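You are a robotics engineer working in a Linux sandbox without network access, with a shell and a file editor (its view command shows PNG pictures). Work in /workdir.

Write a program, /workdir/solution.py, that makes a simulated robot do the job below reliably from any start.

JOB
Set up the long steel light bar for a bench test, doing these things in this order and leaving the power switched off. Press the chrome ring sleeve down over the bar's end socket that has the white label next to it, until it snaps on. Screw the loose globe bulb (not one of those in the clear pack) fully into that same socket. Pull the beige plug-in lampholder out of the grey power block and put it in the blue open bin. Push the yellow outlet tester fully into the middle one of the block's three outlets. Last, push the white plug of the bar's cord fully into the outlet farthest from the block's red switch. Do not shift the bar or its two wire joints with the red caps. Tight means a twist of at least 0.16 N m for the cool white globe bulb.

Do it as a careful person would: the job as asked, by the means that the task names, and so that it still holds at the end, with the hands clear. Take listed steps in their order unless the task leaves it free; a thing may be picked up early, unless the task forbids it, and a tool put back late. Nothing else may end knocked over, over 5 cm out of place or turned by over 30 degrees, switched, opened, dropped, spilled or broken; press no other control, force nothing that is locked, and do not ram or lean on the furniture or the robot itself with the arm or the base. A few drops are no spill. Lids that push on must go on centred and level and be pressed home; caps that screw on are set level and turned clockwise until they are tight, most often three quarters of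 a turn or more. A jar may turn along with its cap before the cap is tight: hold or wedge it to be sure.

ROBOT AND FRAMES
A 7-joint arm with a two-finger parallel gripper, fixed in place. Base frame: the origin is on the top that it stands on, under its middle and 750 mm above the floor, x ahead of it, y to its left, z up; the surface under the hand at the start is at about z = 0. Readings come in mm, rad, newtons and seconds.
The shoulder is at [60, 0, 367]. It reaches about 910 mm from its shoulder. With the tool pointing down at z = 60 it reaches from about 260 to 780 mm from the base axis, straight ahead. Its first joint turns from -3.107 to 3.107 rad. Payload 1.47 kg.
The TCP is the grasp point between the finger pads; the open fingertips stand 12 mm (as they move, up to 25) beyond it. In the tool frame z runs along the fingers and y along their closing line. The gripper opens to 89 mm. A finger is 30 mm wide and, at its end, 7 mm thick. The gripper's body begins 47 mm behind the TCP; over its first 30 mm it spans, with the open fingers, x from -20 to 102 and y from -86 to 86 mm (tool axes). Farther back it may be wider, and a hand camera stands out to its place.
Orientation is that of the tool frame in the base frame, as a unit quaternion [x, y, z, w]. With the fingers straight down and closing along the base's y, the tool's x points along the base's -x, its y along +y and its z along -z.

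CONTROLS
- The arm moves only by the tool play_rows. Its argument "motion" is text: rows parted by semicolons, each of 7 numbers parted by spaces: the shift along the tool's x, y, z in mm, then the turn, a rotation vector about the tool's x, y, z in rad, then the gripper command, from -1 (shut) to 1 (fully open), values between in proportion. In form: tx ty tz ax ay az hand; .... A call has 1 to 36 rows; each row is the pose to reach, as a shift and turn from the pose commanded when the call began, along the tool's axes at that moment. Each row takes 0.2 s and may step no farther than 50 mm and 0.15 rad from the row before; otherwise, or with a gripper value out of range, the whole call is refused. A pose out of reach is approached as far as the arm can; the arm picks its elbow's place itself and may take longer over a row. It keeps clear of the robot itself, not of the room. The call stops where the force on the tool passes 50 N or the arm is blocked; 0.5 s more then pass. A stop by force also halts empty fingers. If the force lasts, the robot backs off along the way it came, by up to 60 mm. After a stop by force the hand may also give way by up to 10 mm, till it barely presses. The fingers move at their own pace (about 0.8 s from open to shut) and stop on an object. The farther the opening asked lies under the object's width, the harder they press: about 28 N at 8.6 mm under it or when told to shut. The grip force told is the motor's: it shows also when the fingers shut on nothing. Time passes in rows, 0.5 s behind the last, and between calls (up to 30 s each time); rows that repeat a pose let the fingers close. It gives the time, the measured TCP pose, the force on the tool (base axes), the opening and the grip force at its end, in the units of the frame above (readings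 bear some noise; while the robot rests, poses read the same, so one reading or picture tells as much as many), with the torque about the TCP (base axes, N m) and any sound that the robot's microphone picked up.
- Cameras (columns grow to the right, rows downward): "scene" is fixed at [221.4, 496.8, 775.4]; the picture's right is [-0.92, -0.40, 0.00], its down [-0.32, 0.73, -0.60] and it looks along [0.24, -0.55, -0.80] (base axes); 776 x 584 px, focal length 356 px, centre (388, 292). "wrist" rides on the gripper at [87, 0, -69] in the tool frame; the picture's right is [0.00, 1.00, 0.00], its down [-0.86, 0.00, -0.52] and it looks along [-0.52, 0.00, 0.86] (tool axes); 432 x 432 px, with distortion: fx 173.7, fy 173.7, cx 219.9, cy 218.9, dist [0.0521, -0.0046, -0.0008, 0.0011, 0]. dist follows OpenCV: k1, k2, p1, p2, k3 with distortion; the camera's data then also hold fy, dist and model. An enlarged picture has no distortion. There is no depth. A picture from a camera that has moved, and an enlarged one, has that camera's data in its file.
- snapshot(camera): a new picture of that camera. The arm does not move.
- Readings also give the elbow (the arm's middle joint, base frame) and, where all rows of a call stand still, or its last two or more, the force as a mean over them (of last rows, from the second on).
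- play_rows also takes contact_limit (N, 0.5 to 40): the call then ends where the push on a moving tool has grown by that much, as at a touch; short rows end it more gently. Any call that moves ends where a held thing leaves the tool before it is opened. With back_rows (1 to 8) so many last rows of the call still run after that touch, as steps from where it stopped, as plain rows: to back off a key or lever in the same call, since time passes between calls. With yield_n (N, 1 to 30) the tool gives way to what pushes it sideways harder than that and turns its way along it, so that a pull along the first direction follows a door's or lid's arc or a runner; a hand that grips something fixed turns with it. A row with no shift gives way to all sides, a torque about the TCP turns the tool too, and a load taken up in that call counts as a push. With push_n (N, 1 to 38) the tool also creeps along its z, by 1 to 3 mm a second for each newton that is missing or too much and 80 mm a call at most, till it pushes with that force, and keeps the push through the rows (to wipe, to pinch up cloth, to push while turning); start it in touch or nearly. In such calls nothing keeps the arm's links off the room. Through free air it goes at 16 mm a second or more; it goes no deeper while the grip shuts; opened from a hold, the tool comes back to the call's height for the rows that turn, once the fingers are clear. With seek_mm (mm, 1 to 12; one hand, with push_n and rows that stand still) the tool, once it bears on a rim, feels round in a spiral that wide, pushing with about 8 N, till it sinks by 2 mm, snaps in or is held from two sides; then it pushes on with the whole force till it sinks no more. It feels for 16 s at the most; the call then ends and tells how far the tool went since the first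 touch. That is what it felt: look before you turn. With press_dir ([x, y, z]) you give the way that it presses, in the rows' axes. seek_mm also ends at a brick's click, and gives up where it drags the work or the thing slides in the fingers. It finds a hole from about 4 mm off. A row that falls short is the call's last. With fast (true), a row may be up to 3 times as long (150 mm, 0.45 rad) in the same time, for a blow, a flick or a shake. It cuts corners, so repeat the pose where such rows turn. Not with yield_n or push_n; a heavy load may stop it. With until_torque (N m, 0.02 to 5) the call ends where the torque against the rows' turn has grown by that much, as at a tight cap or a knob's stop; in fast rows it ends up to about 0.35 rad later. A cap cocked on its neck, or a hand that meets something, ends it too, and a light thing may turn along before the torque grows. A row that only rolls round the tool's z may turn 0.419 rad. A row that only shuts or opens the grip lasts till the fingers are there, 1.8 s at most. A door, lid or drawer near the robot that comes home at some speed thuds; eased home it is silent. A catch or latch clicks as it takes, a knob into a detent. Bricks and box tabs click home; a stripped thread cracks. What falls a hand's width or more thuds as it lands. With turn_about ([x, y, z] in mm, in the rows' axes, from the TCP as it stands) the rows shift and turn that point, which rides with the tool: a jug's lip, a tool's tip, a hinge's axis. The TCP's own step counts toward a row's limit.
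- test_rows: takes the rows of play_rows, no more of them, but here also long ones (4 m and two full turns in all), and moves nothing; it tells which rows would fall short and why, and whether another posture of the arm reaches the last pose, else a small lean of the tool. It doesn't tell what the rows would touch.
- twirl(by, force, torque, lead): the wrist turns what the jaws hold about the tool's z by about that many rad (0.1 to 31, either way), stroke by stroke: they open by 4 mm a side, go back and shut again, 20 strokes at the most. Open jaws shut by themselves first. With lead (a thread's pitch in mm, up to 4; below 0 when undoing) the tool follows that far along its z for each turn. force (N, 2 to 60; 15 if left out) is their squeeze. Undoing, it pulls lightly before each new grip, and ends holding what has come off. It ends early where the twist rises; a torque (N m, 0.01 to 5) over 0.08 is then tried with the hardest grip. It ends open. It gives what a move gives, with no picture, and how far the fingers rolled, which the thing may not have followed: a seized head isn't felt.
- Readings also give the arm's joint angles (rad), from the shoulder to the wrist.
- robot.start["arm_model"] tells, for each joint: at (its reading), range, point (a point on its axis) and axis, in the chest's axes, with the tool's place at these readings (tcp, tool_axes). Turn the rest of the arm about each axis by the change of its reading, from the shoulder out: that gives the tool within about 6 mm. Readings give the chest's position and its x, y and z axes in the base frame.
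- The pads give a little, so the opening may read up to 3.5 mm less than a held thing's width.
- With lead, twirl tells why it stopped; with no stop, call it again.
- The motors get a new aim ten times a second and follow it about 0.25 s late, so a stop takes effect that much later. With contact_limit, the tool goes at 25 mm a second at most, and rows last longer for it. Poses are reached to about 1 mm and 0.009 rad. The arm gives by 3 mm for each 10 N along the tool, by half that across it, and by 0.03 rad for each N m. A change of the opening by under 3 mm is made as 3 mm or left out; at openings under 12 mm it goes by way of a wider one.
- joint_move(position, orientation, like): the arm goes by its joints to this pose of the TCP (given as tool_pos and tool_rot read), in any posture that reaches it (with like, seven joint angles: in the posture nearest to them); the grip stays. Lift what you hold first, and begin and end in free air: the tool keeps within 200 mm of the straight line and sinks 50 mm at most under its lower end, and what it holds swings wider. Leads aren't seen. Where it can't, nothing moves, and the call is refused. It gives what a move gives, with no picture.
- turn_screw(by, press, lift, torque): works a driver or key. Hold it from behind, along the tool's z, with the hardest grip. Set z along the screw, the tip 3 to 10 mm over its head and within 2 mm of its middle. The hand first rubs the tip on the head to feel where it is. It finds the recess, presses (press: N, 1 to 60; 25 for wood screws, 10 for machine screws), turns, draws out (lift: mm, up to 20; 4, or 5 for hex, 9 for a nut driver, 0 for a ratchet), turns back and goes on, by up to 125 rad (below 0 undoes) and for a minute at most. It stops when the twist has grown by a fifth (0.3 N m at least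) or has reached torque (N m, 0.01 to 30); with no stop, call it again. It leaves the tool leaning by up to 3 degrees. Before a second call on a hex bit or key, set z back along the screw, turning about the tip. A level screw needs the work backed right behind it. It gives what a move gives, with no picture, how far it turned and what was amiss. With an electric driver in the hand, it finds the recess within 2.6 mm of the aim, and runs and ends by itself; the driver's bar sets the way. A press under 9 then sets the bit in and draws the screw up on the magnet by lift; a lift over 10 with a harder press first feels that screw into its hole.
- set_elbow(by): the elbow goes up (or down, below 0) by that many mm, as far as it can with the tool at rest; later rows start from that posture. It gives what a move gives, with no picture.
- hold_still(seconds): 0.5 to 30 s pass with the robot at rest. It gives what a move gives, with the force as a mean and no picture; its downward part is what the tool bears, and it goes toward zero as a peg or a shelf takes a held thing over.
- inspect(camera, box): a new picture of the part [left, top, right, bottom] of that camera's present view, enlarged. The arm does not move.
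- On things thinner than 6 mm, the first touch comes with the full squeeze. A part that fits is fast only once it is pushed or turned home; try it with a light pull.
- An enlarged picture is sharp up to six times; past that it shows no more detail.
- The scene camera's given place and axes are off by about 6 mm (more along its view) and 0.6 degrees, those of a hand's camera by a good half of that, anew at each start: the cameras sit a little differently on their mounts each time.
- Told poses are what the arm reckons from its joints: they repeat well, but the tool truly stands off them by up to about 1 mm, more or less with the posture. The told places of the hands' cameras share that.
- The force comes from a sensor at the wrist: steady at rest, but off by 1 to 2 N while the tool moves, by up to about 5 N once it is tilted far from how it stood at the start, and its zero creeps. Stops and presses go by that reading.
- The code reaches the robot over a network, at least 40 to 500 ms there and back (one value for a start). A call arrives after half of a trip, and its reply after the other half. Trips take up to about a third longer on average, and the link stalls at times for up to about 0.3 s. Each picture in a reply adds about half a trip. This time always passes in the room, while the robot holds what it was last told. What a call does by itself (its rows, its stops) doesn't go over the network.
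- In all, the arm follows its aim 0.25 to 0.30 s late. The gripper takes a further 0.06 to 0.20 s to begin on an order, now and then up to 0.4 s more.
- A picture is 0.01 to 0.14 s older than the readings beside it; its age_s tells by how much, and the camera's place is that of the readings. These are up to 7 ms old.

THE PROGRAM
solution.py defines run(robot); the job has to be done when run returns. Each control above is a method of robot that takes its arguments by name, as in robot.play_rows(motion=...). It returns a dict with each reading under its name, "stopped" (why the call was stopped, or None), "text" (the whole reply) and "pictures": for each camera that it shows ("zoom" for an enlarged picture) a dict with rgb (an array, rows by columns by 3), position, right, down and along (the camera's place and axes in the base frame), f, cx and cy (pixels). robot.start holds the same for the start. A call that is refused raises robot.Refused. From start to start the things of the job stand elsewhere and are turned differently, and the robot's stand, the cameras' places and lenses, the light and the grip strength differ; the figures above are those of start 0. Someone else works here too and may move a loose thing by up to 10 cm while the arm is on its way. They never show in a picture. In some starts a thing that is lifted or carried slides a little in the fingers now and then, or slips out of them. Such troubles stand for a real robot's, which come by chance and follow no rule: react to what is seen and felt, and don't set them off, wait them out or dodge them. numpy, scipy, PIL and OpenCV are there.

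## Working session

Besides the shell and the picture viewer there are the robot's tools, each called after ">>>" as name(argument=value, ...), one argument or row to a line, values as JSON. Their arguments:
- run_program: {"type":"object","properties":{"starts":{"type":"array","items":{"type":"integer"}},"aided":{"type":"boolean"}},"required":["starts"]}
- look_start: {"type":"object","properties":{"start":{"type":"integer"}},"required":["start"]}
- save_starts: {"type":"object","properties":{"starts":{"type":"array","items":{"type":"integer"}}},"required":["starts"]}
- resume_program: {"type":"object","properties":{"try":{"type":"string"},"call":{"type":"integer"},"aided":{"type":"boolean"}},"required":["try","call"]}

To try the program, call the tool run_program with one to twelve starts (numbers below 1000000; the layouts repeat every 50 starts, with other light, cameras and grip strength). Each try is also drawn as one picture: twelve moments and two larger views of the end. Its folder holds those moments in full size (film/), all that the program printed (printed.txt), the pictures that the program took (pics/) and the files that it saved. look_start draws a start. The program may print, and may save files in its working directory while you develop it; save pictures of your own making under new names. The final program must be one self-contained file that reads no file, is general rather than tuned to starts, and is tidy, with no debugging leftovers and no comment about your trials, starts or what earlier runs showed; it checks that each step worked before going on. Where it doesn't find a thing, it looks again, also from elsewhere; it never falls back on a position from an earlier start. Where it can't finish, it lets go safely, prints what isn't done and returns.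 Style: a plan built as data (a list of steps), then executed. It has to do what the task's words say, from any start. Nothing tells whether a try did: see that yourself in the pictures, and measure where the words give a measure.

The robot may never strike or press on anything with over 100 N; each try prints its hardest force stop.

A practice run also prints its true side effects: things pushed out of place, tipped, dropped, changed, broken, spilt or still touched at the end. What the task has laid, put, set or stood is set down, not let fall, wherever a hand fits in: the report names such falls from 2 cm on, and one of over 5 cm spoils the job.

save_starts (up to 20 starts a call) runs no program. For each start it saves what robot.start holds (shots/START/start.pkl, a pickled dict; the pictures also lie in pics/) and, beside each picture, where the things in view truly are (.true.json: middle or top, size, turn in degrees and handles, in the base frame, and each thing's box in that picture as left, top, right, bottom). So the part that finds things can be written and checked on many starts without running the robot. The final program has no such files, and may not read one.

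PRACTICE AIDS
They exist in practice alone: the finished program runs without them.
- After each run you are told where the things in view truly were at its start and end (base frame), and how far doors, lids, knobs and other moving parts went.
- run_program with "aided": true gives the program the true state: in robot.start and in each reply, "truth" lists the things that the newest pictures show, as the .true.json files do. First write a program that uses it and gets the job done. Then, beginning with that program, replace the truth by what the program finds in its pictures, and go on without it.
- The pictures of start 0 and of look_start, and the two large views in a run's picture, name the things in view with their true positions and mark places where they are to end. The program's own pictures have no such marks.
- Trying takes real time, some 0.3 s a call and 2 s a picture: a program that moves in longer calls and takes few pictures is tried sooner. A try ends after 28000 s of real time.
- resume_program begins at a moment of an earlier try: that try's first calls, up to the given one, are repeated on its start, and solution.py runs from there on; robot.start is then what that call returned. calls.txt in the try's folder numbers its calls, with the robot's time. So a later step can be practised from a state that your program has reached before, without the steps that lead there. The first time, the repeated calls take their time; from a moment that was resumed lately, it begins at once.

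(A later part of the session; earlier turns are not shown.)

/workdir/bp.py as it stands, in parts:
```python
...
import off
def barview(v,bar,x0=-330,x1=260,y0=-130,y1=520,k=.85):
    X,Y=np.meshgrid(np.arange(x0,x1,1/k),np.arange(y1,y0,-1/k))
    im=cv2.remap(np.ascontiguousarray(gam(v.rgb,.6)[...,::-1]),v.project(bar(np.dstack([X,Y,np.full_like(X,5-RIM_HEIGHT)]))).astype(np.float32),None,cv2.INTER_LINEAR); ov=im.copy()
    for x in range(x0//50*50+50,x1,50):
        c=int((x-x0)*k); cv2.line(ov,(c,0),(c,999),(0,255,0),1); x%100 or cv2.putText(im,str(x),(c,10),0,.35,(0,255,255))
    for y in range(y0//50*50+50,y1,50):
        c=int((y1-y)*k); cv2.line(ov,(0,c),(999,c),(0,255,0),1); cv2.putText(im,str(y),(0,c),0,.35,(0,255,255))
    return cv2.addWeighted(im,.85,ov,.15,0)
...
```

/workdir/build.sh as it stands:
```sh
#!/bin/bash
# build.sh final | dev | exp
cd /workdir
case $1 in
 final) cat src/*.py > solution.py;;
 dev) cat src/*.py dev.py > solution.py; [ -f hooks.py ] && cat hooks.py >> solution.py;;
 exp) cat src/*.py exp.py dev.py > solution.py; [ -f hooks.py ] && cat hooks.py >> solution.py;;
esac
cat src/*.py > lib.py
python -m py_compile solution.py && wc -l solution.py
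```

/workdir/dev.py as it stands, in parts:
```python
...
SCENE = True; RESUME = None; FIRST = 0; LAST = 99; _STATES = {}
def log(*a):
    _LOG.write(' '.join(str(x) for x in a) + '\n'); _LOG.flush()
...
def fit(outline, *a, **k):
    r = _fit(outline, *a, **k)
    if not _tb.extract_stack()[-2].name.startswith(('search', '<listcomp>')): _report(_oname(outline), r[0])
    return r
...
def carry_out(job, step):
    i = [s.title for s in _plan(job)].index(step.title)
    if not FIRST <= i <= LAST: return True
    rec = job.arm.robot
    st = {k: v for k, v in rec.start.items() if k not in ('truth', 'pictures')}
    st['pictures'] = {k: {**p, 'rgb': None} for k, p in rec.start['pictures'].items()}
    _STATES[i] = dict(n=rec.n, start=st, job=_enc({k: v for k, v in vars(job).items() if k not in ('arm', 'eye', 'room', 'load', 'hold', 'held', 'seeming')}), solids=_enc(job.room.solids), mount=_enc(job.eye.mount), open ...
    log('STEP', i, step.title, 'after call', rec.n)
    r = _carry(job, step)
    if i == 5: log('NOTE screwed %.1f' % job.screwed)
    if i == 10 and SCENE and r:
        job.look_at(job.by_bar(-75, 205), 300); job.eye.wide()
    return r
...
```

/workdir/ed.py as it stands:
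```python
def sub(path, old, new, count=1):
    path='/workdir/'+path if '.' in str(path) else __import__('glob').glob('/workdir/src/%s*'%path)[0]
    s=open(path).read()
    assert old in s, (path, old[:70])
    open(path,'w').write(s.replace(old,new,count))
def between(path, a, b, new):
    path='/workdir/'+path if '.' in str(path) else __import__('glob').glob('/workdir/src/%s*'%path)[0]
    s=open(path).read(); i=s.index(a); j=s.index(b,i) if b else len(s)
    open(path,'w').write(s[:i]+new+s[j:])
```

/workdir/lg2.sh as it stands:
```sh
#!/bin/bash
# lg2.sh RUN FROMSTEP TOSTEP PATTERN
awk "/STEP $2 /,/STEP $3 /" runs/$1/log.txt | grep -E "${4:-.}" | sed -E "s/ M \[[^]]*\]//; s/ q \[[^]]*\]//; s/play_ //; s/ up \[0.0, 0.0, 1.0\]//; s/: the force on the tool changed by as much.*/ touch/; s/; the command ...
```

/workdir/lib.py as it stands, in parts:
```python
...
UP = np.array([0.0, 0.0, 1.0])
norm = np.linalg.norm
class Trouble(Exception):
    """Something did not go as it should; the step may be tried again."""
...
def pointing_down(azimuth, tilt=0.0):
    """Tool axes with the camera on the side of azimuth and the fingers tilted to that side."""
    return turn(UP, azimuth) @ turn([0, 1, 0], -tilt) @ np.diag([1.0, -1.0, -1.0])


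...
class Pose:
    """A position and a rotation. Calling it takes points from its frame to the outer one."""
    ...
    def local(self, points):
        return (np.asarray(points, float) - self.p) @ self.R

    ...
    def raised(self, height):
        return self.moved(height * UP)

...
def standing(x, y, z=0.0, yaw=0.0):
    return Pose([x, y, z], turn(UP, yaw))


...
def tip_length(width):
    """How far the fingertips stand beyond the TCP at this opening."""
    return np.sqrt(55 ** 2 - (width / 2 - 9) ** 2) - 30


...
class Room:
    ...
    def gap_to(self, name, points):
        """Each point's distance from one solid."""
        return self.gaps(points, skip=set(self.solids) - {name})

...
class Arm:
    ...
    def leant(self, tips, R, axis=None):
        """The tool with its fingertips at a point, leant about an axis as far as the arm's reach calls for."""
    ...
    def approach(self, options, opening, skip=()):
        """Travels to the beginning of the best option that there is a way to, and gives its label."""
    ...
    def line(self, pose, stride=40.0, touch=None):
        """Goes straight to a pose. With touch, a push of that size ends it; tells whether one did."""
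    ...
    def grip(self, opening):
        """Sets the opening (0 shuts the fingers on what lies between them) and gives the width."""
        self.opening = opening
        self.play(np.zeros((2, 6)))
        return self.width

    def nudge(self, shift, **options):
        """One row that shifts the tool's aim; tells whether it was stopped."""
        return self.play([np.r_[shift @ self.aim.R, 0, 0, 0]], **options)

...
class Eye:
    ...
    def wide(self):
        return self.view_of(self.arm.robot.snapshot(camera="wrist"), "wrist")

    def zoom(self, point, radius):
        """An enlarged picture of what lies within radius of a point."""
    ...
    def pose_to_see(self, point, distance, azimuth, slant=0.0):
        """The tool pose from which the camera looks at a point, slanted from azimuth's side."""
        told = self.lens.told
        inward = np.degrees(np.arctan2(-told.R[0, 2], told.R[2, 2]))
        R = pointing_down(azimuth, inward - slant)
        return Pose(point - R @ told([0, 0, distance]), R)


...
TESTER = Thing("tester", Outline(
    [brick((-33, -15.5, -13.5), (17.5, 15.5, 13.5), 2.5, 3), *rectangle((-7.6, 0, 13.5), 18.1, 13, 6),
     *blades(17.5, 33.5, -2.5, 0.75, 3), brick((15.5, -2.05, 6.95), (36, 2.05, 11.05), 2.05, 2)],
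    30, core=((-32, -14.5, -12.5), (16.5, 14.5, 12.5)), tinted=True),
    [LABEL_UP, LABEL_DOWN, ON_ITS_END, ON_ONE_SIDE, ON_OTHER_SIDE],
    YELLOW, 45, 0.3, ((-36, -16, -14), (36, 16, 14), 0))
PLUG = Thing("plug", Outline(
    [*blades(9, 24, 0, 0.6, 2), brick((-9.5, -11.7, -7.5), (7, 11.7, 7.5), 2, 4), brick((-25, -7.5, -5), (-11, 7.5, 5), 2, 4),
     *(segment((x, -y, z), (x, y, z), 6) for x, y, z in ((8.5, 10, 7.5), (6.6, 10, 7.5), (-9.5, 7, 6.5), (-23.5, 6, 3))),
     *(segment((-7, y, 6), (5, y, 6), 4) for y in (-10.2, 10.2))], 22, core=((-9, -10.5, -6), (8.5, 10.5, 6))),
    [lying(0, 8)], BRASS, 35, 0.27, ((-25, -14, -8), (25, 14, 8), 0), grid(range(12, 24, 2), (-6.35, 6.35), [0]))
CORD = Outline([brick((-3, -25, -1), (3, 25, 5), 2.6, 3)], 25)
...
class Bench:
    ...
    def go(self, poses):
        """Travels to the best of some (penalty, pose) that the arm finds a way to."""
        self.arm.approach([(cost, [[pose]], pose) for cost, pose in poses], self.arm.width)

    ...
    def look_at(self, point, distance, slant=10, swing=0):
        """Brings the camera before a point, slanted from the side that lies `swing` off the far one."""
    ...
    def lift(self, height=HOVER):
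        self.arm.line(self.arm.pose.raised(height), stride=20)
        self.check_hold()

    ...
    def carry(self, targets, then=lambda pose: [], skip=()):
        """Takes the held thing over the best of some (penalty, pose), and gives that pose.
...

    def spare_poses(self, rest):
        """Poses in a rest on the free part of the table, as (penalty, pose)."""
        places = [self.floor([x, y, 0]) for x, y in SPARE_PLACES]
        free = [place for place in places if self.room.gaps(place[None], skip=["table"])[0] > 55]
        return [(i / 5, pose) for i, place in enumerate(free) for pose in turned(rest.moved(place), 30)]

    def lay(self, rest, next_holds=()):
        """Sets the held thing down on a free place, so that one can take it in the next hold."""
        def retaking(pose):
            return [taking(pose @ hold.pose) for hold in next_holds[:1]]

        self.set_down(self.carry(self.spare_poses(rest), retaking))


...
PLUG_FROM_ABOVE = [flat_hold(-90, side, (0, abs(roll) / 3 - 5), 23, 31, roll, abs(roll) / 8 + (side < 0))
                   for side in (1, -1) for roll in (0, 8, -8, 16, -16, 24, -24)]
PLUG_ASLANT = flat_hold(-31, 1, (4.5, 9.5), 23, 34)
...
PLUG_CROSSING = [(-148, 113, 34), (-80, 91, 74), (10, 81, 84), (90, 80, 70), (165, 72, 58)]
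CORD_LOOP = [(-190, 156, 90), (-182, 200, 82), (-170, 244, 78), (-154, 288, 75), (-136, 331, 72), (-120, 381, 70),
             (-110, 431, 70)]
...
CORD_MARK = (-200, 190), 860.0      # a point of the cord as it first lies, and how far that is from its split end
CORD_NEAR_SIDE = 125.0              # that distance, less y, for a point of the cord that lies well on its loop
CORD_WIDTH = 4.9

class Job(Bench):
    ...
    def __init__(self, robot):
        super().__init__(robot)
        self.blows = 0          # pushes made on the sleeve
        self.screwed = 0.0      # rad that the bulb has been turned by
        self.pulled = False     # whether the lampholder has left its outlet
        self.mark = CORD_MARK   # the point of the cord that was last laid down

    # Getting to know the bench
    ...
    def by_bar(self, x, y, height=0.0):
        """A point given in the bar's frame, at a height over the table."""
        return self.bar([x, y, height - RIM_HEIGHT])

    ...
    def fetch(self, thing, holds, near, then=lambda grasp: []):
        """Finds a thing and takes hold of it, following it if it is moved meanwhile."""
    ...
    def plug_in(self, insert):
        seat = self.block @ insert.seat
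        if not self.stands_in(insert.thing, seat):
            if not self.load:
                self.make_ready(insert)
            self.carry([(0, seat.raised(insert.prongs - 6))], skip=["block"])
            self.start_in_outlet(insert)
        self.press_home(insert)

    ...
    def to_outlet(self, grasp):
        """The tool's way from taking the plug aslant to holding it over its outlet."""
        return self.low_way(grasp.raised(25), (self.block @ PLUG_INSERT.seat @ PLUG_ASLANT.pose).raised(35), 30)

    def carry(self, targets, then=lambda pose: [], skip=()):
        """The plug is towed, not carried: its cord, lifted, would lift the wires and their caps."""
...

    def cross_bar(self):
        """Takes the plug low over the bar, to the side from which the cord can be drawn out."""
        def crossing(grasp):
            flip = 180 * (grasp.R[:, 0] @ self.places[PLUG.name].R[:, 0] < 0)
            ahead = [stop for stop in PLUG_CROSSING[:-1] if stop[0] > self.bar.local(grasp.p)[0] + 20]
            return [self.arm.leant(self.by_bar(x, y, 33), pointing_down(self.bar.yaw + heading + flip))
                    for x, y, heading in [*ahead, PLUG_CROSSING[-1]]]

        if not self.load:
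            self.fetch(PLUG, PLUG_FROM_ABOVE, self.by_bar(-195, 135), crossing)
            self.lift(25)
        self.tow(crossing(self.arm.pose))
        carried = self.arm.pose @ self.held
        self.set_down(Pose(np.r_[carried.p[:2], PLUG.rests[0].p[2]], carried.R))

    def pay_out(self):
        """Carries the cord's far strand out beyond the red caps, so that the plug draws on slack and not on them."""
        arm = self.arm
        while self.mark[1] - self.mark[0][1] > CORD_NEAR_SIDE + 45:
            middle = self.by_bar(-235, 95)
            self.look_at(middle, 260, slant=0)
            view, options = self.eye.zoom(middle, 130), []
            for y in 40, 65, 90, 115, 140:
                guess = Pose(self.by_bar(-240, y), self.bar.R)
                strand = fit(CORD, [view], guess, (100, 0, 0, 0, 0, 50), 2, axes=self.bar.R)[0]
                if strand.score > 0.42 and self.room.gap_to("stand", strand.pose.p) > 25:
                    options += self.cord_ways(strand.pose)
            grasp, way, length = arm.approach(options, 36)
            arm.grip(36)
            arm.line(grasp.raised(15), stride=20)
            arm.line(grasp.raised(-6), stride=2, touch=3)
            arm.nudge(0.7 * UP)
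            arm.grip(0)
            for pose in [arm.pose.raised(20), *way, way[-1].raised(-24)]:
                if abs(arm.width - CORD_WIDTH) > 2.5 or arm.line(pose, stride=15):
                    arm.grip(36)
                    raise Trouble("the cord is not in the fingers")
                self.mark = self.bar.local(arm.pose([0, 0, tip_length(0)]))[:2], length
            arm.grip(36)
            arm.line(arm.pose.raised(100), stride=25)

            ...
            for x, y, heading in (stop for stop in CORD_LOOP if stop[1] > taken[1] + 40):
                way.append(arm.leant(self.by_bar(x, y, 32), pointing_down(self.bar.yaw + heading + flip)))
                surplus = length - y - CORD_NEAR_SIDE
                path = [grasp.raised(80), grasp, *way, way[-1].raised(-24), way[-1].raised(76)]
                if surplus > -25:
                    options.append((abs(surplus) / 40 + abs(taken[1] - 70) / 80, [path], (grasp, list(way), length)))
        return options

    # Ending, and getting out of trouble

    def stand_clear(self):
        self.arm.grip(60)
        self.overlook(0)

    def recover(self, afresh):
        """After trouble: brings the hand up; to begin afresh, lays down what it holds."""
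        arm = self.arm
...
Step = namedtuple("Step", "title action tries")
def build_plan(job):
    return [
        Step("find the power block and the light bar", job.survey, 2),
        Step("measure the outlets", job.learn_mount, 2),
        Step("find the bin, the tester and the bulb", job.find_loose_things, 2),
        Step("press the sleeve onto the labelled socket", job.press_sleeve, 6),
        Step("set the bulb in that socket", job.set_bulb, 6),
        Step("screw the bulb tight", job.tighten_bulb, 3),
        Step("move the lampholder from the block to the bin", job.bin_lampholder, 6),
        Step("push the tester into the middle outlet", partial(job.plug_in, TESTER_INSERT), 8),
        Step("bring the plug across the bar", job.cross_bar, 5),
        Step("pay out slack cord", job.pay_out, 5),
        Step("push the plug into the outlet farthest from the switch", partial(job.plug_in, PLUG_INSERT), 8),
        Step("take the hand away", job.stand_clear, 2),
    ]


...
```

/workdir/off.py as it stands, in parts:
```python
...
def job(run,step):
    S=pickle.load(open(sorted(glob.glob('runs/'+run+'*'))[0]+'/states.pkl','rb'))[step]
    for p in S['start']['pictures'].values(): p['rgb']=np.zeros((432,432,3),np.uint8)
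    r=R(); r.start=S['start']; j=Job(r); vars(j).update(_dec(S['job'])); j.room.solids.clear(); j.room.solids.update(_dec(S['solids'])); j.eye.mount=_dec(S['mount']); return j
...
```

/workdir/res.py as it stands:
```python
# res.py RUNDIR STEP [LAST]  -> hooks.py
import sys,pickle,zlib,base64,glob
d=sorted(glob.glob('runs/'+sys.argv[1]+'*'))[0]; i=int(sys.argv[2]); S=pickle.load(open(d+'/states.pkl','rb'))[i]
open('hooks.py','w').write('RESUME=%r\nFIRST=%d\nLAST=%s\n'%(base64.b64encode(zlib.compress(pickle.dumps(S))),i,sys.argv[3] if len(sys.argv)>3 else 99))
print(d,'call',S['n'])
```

View /workdir/v/s.png

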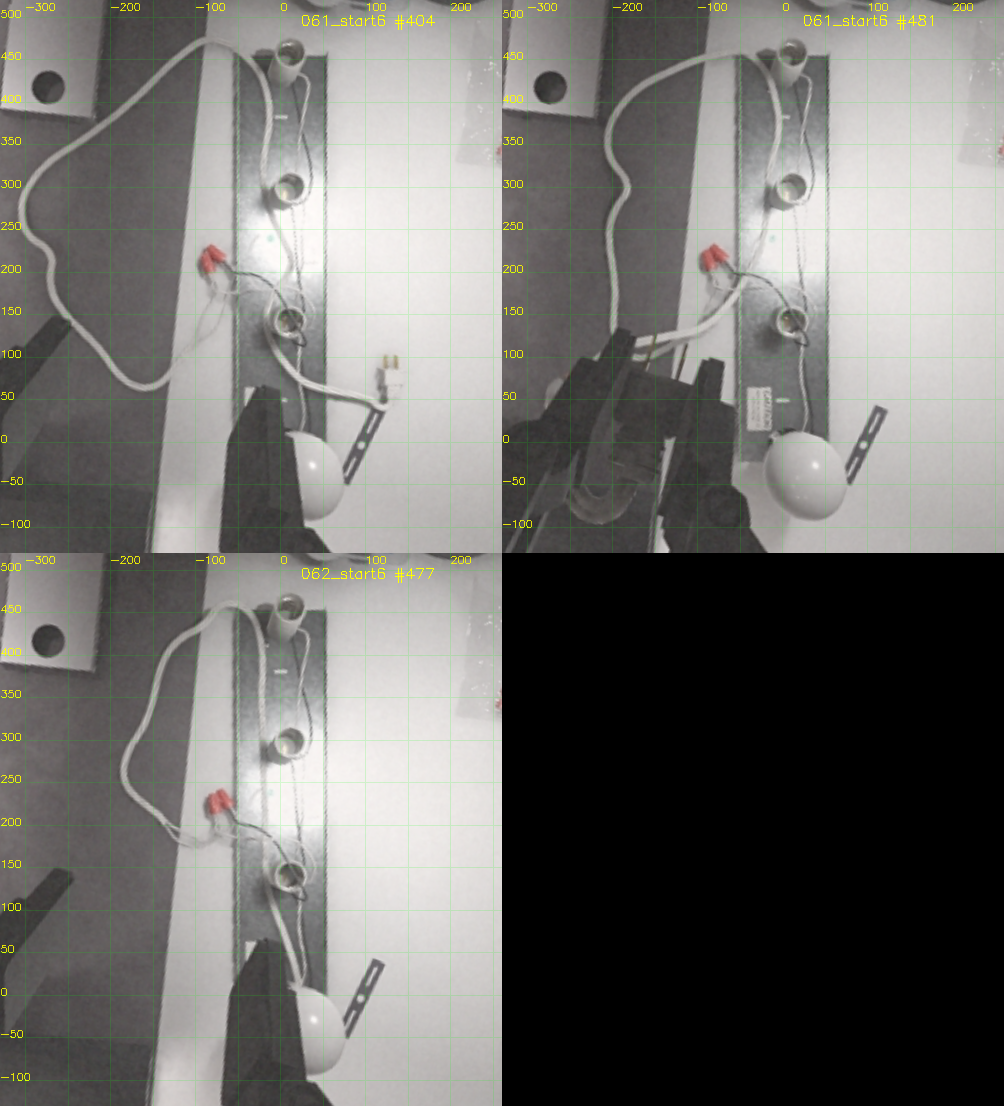

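```bash
cd /workdir && python - <<'E'
from ed import *
between(6,'CORD_LOOP = ','CORD_WIDTH','''CORD_LOOP = [(-190, 156, 90), (-182, 200, 82), (-170, 244, 78), (-154, 288, 75)]
PLUG_LANE = [(190, 420), (120, 250), (45, 130)]     # from the table under the block
PLUG_PARKS = [(230, 340), (200, 315), (250, 375), (165, 290), (200, 400)]
''')
sub(6,"        self.mark = CORD_MARK   # the point of the cord that was last laid down\n","        self.paid = 0.0         # how much cord has been paid out\n")
between(6,'    def pay_out(self):','    # Ending, and','''    def pay_out(self, length):
        """Carries the cord out beyond the red caps, to this length in all, so that the plug draws on slack."""
        arm, end = self.arm, self.by_bar(*CORD_LOOP[-1][:2])
        while length - self.paid > 60:
            middle = self.by_bar(-235, 115)
            self.look_at(middle, 280, slant=0)
            view, options = self.eye.zoom(middle, 140), []
            for y in range(40, 200, 25):
                guess = Pose(self.by_bar(-250, y), self.bar.R)
                strand = fit(CORD, [view], guess, (110, 0, 0, 0, 0, 50), 2, axes=self.bar.R)[0]
                if strand.score > 0.42 and self.room.gap_to("stand", strand.pose.p) > 25:
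                    options += self.cord_ways(strand.pose, length - self.paid)
            grasp, way = arm.approach(options, 36)
            arm.grip(36)
            arm.line(grasp.raised(15), stride=20)
            arm.line(grasp.raised(-6), stride=2, touch=3)
            arm.nudge(0.7 * UP)
            arm.grip(0)
            for pose in [arm.pose.raised(20), *way]:
                before = arm.pose([0, 0, tip_length(0)])
                if abs(arm.width - CORD_WIDTH) > 2.5 or arm.line(pose, stride=15):
                    arm.grip(36)
                    raise Trouble("the cord is not in the fingers")
                self.paid += norm((before - end)[:2]) - norm((arm.pose([0, 0, tip_length(0)]) - end)[:2])
            arm.grip(36)
            arm.line(arm.pose.raised(100), stride=25)

    def cord_ways(self, strand, wanted):
        """Options for taking the cord at a place and carrying about the wanted length of it along its loop."""
        arm, options, taken = self.arm, [], self.bar.local(strand.p)[:2]
        for flip in 0, 180:
            R = pointing_down(strand.yaw + 90 + flip)
            grasp, way = arm.leant(strand.p, R, R[:, 1]), []
            for x, y, heading in (stop for stop in CORD_LOOP if stop[1] > taken[1] + 40):
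                way.append(arm.leant(self.by_bar(x, y, 32), pointing_down(self.bar.yaw + heading + flip)))
                cost = (abs(norm(taken - (x, y)) - wanted) + CORD_LOOP[-1][1] - y) / 30
                path = [grasp.raised(80), grasp, *way, way[-1].raised(-24), way[-1].raised(76)]
                options.append((cost, [path], (grasp, path[2:-1])))
        return options

    def draw_cord(self):
        """Draws the slack through under the wires by taking the plug halfway to the block."""
        if not self.load:
            self.fetch(PLUG, PLUG_FROM_ABOVE, self.by_bar(*PLUG_CROSSING[-1][:2]))
            self.lift(25)
        self.lay(PLUG.rests[0], [PLUG_ASLANT])

''')
sub(6,'''    def cross_bar(self):''','''    def spare_poses(self, rest):
        if self.load is not PLUG:
            return super().spare_poses(rest)
        return [(i / 3 + abs(aside) / 40, self.floor @ standing(x, y, yaw=90 + aside) @ rest)
                for i, (x, y) in enumerate(PLUG_PARKS) for aside in (0, 20, -20, 40, -40)]

    def cross_bar(self):''')
sub(6,'''        Step("pay out slack cord", job.pay_out, 5),
''','''        Step("pay out slack cord", partial(job.pay_out, 230), 5),
        Step("draw the cord halfway", job.draw_cord, 5),
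        Step("pay out more cord", partial(job.pay_out, 420), 5),
''')
sub('dev.py','if i == 10 and SCENE','if i == 12 and SCENE')
E
cat > tophook.py <<'E'
def top(job):
    job.look_at(job.by_bar(-60, 130), 440, slant=0); job.eye.wide()
_c1 = carry_out; SCENE = False
def carry_out(job, step):
    r = _c1(job, step)
    if step.title.startswith(('pay', 'draw', 'push the plug')): log('NOTE paid', job.paid); top(job)
    return r
E
python res.py 061 9 12; cat tophook.py >> hooks.py; ./build.sh dev; sed -i 's/x0=-330,x1=260,y0=-130,y1=520,k=.85/x0=-350,x1=280,y0=-230,y1=480,k=.72/' bp.py
```

```text
runs/061_start6 call 361
1815 solution.py
```

>>> resume_program(
  try="061_start6",
  call=361,
  aided=true,
)

```text
start 6: the program ran to its end; ended at 725 s after 174 calls; force stops 0; side effects: none; picture: runs/063_start6/film.png
truly, at the start (base frame, mm): fourth lampholder middle [279.0, 253.0, 17.0], turned to 0.0 degrees (shut -2.0, open 2.0); plug-in lampholder middle [240.0, -245.0, 53.0], turned -90.0 degrees; parts bin top [471.0, -337.0, 4.0], turned 179.0 degrees; outlet tester middle [328.0, -41.0, 14.0], turned -107.0 degrees; middle bench outlet middle [240.0, -195.0, 31.0], turned -90.0 degrees; extension cord plug middle [71.0, 370.0, 8.0], turned -91.0 degrees; left bench outlet middle [240.0, -145.0, 31.0], turned -90.0 degrees; voltage pen button middle [338.0, -214.0, 20.0], slid to -0.0 (shut 0.0, open 2.0); battery cap middle [325.0, -127.0, 10.0], turned 99.0 degrees; parts dish middle [590.0, -155.0, 21.0], turned -90.0 degrees; voltage pen middle [335.0, -200.0, 9.0], turned 99.0 degrees; cool white globe bulb middle [440.0, 100.0, 50.0], turned -90.0 degrees; parts bin middle [471.0, -337.0, 38.0], turned 179.0 degrees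; test button middle [250.0, -284.0, 42.0], slid to -0.0 (shut 0.0, open 3.0); power block switch middle [240.0, -342.0, 44.0], turned to -12.0 degrees (shut -12.0, open 12.0); cross screwdriver middle [345.0, -425.0, 15.0], turned -84.0 degrees
truly, at the end (base frame, mm): plug-in lampholder middle [471.0, -340.0, 33.0], turned -32.0 degrees; parts bin top [471.0, -337.0, 4.0], turned 179.0 degrees; outlet tester middle [237.0, -195.0, 60.0], turned -90.0 degrees; middle bench outlet middle [240.0, -195.0, 31.0], turned -90.0 degrees; extension cord plug middle [239.0, -145.0, 49.0], turned -92.0 degrees; left bench outlet middle [240.0, -145.0, 31.0], turned -90.0 degrees; cool white globe bulb middle [279.0, 254.0, 66.0], turned -83.0 degrees; black lead middle [248.0, 400.0, 37.0]; white lead middle [244.0, 407.0, 32.0]; chrome socket sleeve middle [279.0, 254.0, 33.0], turned -85.0 degrees; third lampholder middle [264.0, 398.0, 17.0], turned to 0.0 degrees (shut -2.0, open 2.0); live cord tail middle [202.0, 366.0, 5.0]; neutral cord tail middle [190.0, 359.0, 3.0]; desk lamp shade middle [382.0, 606.0, 403.0], turned to -0.0 degrees (shut 0.0, open 30.0); wire nut middle [163.0, 408.0, 7.0], turned -125.0 degrees; extension cord middle [163.0, 227.0, 16.0]
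truly, parts that move: fourth lampholder turns from -2 (shut) to 2 (open) degrees: 0 at the start, 0 to 0 on the way, 0 at the end; voltage pen button slides from 0 (shut) to 2 (open) mm: -0 at the start, -0 to -0 on the way, -0 at the end; test button slides from 0 (shut) to 3 (open) mm: -0 at the start, -0 to -0 on the way, -0 at the end; power block switch turns from -12 (shut) to 12 (open) degrees: -12 at the start, -12 to -12 on the way, -12 at the end; reset button slides from 0 (shut) to 3 (open) mm: -0 at the start, -0 to -0 on the way, -0 at the end; third lampholder turns from -2 (shut) to 2 (open) degrees: 0 at the start, 0 to 0 on the way, 0 at the end; second lampholder turns from -2 (shut) to 2 (open) degrees: 0 at the start, 0 to 0 on the way, 0 at the end; desk lamp shade turns from 0 (shut) to 30 (open) degrees: -0 at the start, -0 to -0 on the way, -0 at the end
While trying to push the plug into the outlet farthest from the switch: there is no way to reach it.
While trying to push the plug into the outlet farthest from the switch: there is no way to reach it.
While trying to push the plug into the outlet farthest from the switch: there is no way to reach it.
The job is done.
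```

```bash
cd /workdir && python bp.py 3 063; W=150 ./lg2.sh 063_start6 9 13 "STEP|CAPS [bw]|HELD|SEE|PRINT|NOTE|slow|let_go>grip|pay_out>grip" | head -90
```

```text
STEP 9 pay out slack cord after call 361
 SEE CORD 0.75 [117.4 276.5 0. ] yaw 30 
 SEE CORD 0.68 [103.1 300.1 0. ] yaw 33 
 SEE CORD 0.64 [ 87.4 323.6 0. ] yaw 35 
 SEE CORD 0.61 [ 72.8 347.2 0. ] yaw 28 
 SEE CORD 0.60 [ 62.1 371.2 0. ] yaw 20 
 SEE CORD 0.46 [ 55.4 395.6 0. ] yaw -5 
 SEE CORD 0.49 [ 60.4 421.3 0. ] yaw -18 
#369 pay_out>grip t520 [103.5 300. 105. ] F [-0.2 -0.2 0.3] w 36.0 
#373 pay_out>grip t526 [103.8 299.8 25.5] F [-0.2 -0.3 0.5] w 4.8 
#380 pay_out>grip t535 [ 93.9 522.1 32.6] F [-0.3 -0.3 0.3] w 35.7 
NOTE paid 222.49117509485288
STEP 10 draw the cord halfway after call 386
 SEE PLUG 0.46 [396.5 344.8 8. ] yaw 97 TRUE [([398, 345, 8], 7, 90)]
 SEE PLUG 0.50 [397.1 344.8 8. ] yaw 98 TRUE [([398, 345, 8], 7, 90)]
 SEE PLUG 0.50 [396.8 344.6 8. ] yaw 97 TRUE [([398, 345, 8], 7, 90)]
 SEE PLUG 0.47 [396.8 345. 8. ] yaw 99 TRUE [([398, 345, 8], 7, 90)]
#411 draw_cord>lay>set_down>let_go>grip t572 [468.3 146.2 27.7] F [-0.1 -0.3 0.5] w 31.3 
NOTE paid 222.49117509485288
STEP 11 pay out more cord after call 417
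 SEE CORD 0.62 [-16.6 262.3 0. ] yaw -17 
 SEE CORD 0.70 [ -6.2 288.5 0. ] yaw -26 
 SEE CORD 0.66 [ 5.5 314.9 0. ] yaw -23 
 SEE CORD 0.64 [ 16.4 341.2 0. ] yaw -23 
 SEE CORD 0.65 [ 28. 367.6 0. ] yaw -23 
 SEE CORD 0.64 [ 39.6 393.9 0. ] yaw -24 
 SEE CORD 0.62 [ 52.1 420.4 0. ] yaw -27 
#423 pay_out>grip t586 [ 16.5 341.6 104.7] F [ 0. -0.2 0.2] w 36.0 
#427 pay_out>grip t592 [ 17. 341.3 25.3] F [-0.2 0. 0.4] w 4.8 
#434 pay_out>grip t602 [ 95.4 523.3 32.8] F [-0.1 -0.2 0.3] w 35.7 
NOTE paid 419.31040383483156
STEP 12 push the plug into the outlet farthest from the switch after call 440
 SEE PLUG 0.53 [467.4 145.7 8. ] yaw 70 TRUE [([468, 146, 8], -20, 90)]
 SEE PLUG 0.45 [468. 146.4 8. ] yaw 70 TRUE [([468, 146, 8], -20, 90)]
 SEE PLUG 0.49 [467.5 146.7 8. ] yaw 70 TRUE [([468, 146, 8], -20, 90)]
PRINT While trying to push the plug into the outlet farthest from the switch: there is no way to reach it.
PRINT While trying to push the plug into the outlet farthest from the switch: there is no way to reach it.
PRINT While trying to push the plug into the outlet farthest from the switch: there is no way to reach it.
#461 recover>lay>set_down>let_go>grip t636 [462.6 129.4 30.6] F [-0.2 -0.2 0.8] w 34.0 
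 SEE PLUG 0.49 [465.7 144.6 8. ] yaw 82 TRUE [([466, 145, 8], -9, 90)]
 SEE PLUG 0.45 [465.6 144.7 8. ] yaw 81 TRUE [([466, 145, 8], -9, 90)]
 SEE PLUG 0.47 [465.2 144.8 8. ] yaw 81 TRUE [([466, 145, 8], -9, 90)]
 SEE PLUG 0.56 [ 238.7 -144.9 81.4] yaw -75 up [-1, -0, 0] TRUE [([239, -145, 81], -90, 1)]
 SEE PLUG 0.59 [ 234. -144.9 79.3] yaw -1 up [-0.99, -0, 0.16] TRUE [([239, -145, 81], -90, 1)]
 HELD plug world error of new held [ 0.4 -0.3 -0.1] tilt 1 
#505 plug_in>start_in_outlet>let_go>grip t690 [ 260.8 -145.5 71.1] F [ 0.1 -0.3 0. ] w 34.0 
NOTE paid 419.31040383483156
PRINT The job is done.
```

View /workdir/v/s.png

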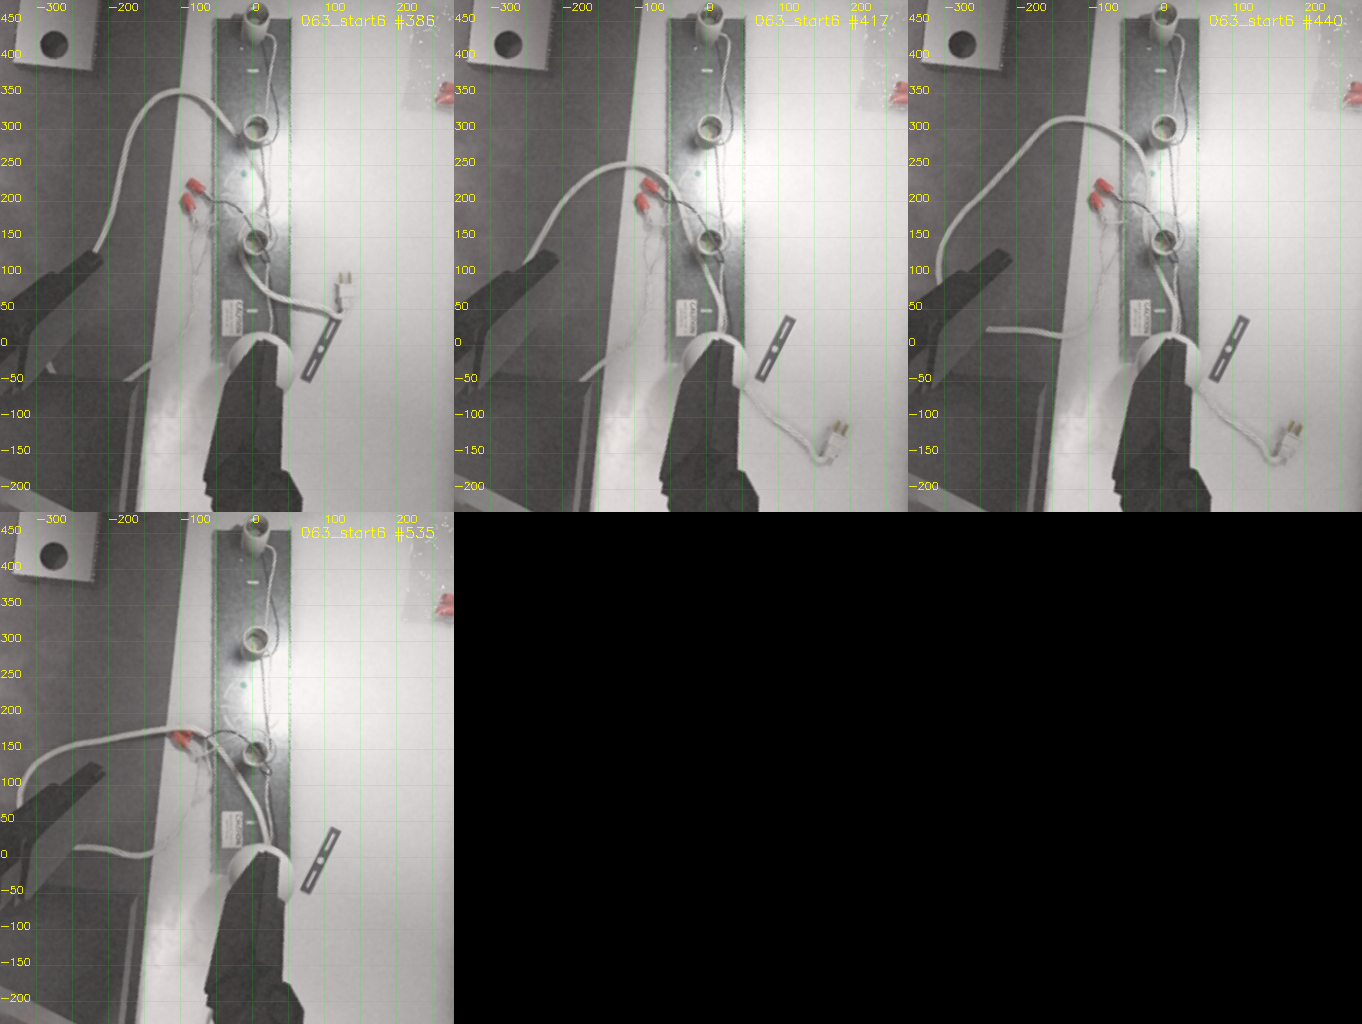

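```bash
cd /workdir && python - <<'E'
from ed import *
sub(6,'PLUG_ASLANT.pose).raised(35), 30)','PLUG_ASLANT.pose).raised(60))')
sub(6,'''self.carry([(0, seat.raised(insert.prongs - 6))], skip=["block"])''','''self.carry([(0, seat.raised(insert.prongs - 6))], skip=["block", TESTER.name])''')
E
cat > tophook.py <<'E'
def top(job):
    job.arm.grip(88); p = job.by_bar(-150, 170)
    job.go([(abs(a) / 20 + (460 - d) / 40, job.eye.pose_to_see(p, d, job.bar.yaw + 180 + a, 0)) for a in (0, 20, -20, -40, -60, -90) for d in (460, 420, 380)]); job.eye.wide()
_c1 = carry_out; SCENE = False
def carry_out(job, step):
    r = _c1(job, step)
    if step.title.startswith(('pay', 'draw', 'push the plug')): log('NOTE paid', job.paid); top(job)
    return r
E
python res.py 063 12 12; sed -i 's/FIRST=12/FIRST=11/' hooks.py; cat tophook.py >> hooks.py; cat >> hooks.py <<'E'
CORD_LOOP[:] = [(-275, 200, 80), (-255, 244, 65), (-225, 285, 50)]
_po = _Job.pay_out
def _po2(self, length):
    top(self); _po(self, self.paid + 170)
_Job.pay_out = _po2
E
./build.sh dev; sed -i 's/x0=-350,x1=280,y0=-230,y1=480,k=.72/x0=-400,x1=60,y0=-100,y1=480,k=.72/' bp.py
```

```text
runs/063_start6 call 440
1821 solution.py
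```

>>> resume_program(
  try="063_start6",
  call=440,
  aided=true,
)

```text
start 6: the program ran to its end; ended at 772 s after 131 calls; force stops 0; side effects: none; picture: runs/064_start6/film.png
truly, at the start (base frame, mm): fourth lampholder middle [279.0, 253.0, 17.0], turned to 0.0 degrees (shut -2.0, open 2.0); plug-in lampholder middle [240.0, -245.0, 53.0], turned -90.0 degrees; parts bin top [471.0, -337.0, 4.0], turned 179.0 degrees; outlet tester middle [328.0, -41.0, 14.0], turned -107.0 degrees; middle bench outlet middle [240.0, -195.0, 31.0], turned -90.0 degrees; extension cord plug middle [71.0, 370.0, 8.0], turned -91.0 degrees; left bench outlet middle [240.0, -145.0, 31.0], turned -90.0 degrees; voltage pen button middle [338.0, -214.0, 20.0], slid to -0.0 (shut 0.0, open 2.0); battery cap middle [325.0, -127.0, 10.0], turned 99.0 degrees; parts dish middle [590.0, -155.0, 21.0], turned -90.0 degrees; voltage pen middle [335.0, -200.0, 9.0], turned 99.0 degrees; cool white globe bulb middle [440.0, 100.0, 50.0], turned -90.0 degrees; parts bin middle [471.0, -337.0, 38.0], turned 179.0 degrees; test button middle [250.0, -284.0, 42.0], slid to -0.0 (shut 0.0, open 3.0); power block switch middle [240.0, -342.0, 44.0], turned to -12.0 degrees (shut -12.0, open 12.0); cross screwdriver middle [345.0, -425.0, 15.0], turned -84.0 degrees
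truly, at the end (base frame, mm): plug-in lampholder middle [471.0, -340.0, 33.0], turned -32.0 degrees; parts bin top [471.0, -337.0, 4.0], turned 179.0 degrees; outlet tester middle [237.0, -195.0, 60.0], turned -90.0 degrees; middle bench outlet middle [240.0, -195.0, 31.0], turned -90.0 degrees; extension cord plug middle [239.0, -145.0, 49.0], turned -90.0 degrees; left bench outlet middle [240.0, -145.0, 31.0], turned -90.0 degrees; desk lamp shade middle [382.0, 606.0, 403.0], turned to -0.0 degrees (shut 0.0, open 30.0); black lead middle [251.0, 406.0, 37.0]; desk lamp button middle [377.0, 629.0, 463.0], slid to -0.0 (shut 0.0, open 4.0); white lead middle [244.0, 417.0, 31.0]; wire nut middle [168.0, 447.0, 7.0], turned -149.0 degrees; wire nut middle [179.0, 455.0, 7.0], turned -126.0 degrees; neutral cord tail middle [174.0, 390.0, 3.0]; live cord tail middle [191.0, 392.0, 3.0]; third lampholder middle [264.0, 398.0, 17.0], turned to 0.0 degrees (shut -2.0, open 2.0); cool white globe bulb middle [279.0, 254.0, 66.0], turned -83.0 degrees
truly, parts that move: fourth lampholder turns from -2 (shut) to 2 (open) degrees: 0 at the start, -0.1 to 0 on the way, -0.1 at the end; voltage pen button slides from 0 (shut) to 2 (open) mm: -0 at the start, -0 to -0 on the way, -0 at the end; test button slides from 0 (shut) to 3 (open) mm: -0 at the start, -0 to -0 on the way, -0 at the end; power block switch turns from -12 (shut) to 12 (open) degrees: -12 at the start, -12 to -12 on the way, -12 at the end; third lampholder turns from -2 (shut) to 2 (open) degrees: 0 at the start, 0 to 0 on the way, 0 at the end; second lampholder turns from -2 (shut) to 2 (open) degrees: 0 at the start, 0 to 0 on the way, 0 at the end; desk lamp shade turns from 0 (shut) to 30 (open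) degrees: -0 at the start, -0 to -0 on the way, -0 at the end; desk lamp button slides from 0 (shut) to 4 (open) mm: -0 at the start, -0 to -0 on the way, -0 at the end
While trying to push the plug into the outlet farthest from the switch: there is no way to reach it.
While trying to push the plug into the outlet farthest from the switch: there is no way to reach it.
While trying to push the plug into the outlet farthest from the switch: there is no way to reach it.
The job is done.
```

```bash
cd /workdir && python bp.py 4 064; W=190 ./lg2.sh 064_start6 11 13 "STEP|CAPS [bw]|HELD|PRINT|NOTE|slow|let_go>grip|pay_out>grip|pick>grip" | head -40; grep -B3 "PRINT While" runs/064_start6/log.txt | head -4 | cut -c1-200
```

```text
STEP 11 pay out more cord after call 447
#457 _po2>pay_out>grip t629 [-37.7 361. 104.7] F [ 0.1 -0.3 0.4] w 36.4 
#461 _po2>pay_out>grip t635 [-37.6 360.8 25. ] F [ 0. -0.1 0.3] w 4.8 
#467 _po2>pay_out>grip t644 [ 24.3 512.2 32.9] F [ 0.2 -0.2 0.2] w 35.7 
NOTE paid 582.7700681186536
STEP 12 push the plug into the outlet farthest from the switch after call 472
#482 plug_in>make_ready>pick>grip t666 [446.8 90.3 115.6] F [ 0. -0.3 0.6] w 34.0 
#488 plug_in>make_ready>pick>grip t672 [461.9 131.4 30.4] F [-0.5 0.1 0.9] w 22.8 
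PRINT While trying to push the plug into the outlet farthest from the switch: there is no way to reach it.
PRINT While trying to push the plug into the outlet farthest from the switch: there is no way to reach it.
PRINT While trying to push the plug into the outlet farthest from the switch: there is no way to reach it.
#497 recover>lay>set_down>let_go>grip t685 [462.9 130.7 30.6] F [-0.1 -0.1 0.7] w 34.0 
#510 plug_in>make_ready>pick>grip t702 [458.5 86.5 116. ] F [-0.1 -0.4 0.6] w 34.0 
#516 plug_in>make_ready>pick>grip t709 [462.8 129.8 30.9] F [-0.1 0.1 1.1] w 22.8 
 HELD plug world error of new held [0.3 0.1 0.7] tilt 0 
#541 plug_in>start_in_outlet>let_go>grip t737 [ 261. -144.7 68.2] F [ 0.2 -0.4 0. ] w 34.0 
NOTE paid 582.7700681186536
PRINT The job is done.
#487 play_ plug_in>make_ready>pick>line t671 [461.9 131.3  30.5] F [-0.2 -0.1  0.7] M [-0.06, 0.03, -0.01] w 34.0 q [-0.36, 1.14, 0.03, 2.14, -1.48, -1.0, -0.16] 
#488 play_ plug_in>make_ready>pick>grip t672 [461.9 131.4  30.4] F [-0.5  0.1  0.9] M [-0.07, 0.02, -0.02] w 22.8 q [-0.36, 1.14, 0.04, 2.14, -1.48, -1.0, -0.16] 
#489 play_ plug_in>make_ready>lift>line t674 [461.7 132.1  55.8] F [-0.2 -0.1  0.4] M [-0.06, 0.06, 0.0] w 22.8 q [-0.36, 1.05, 0.04, 2.19, -1.49, -1.0, -0.12] 
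PRINT While trying to push the plug into the outlet farthest from the switch: there is no way to reach it.
```

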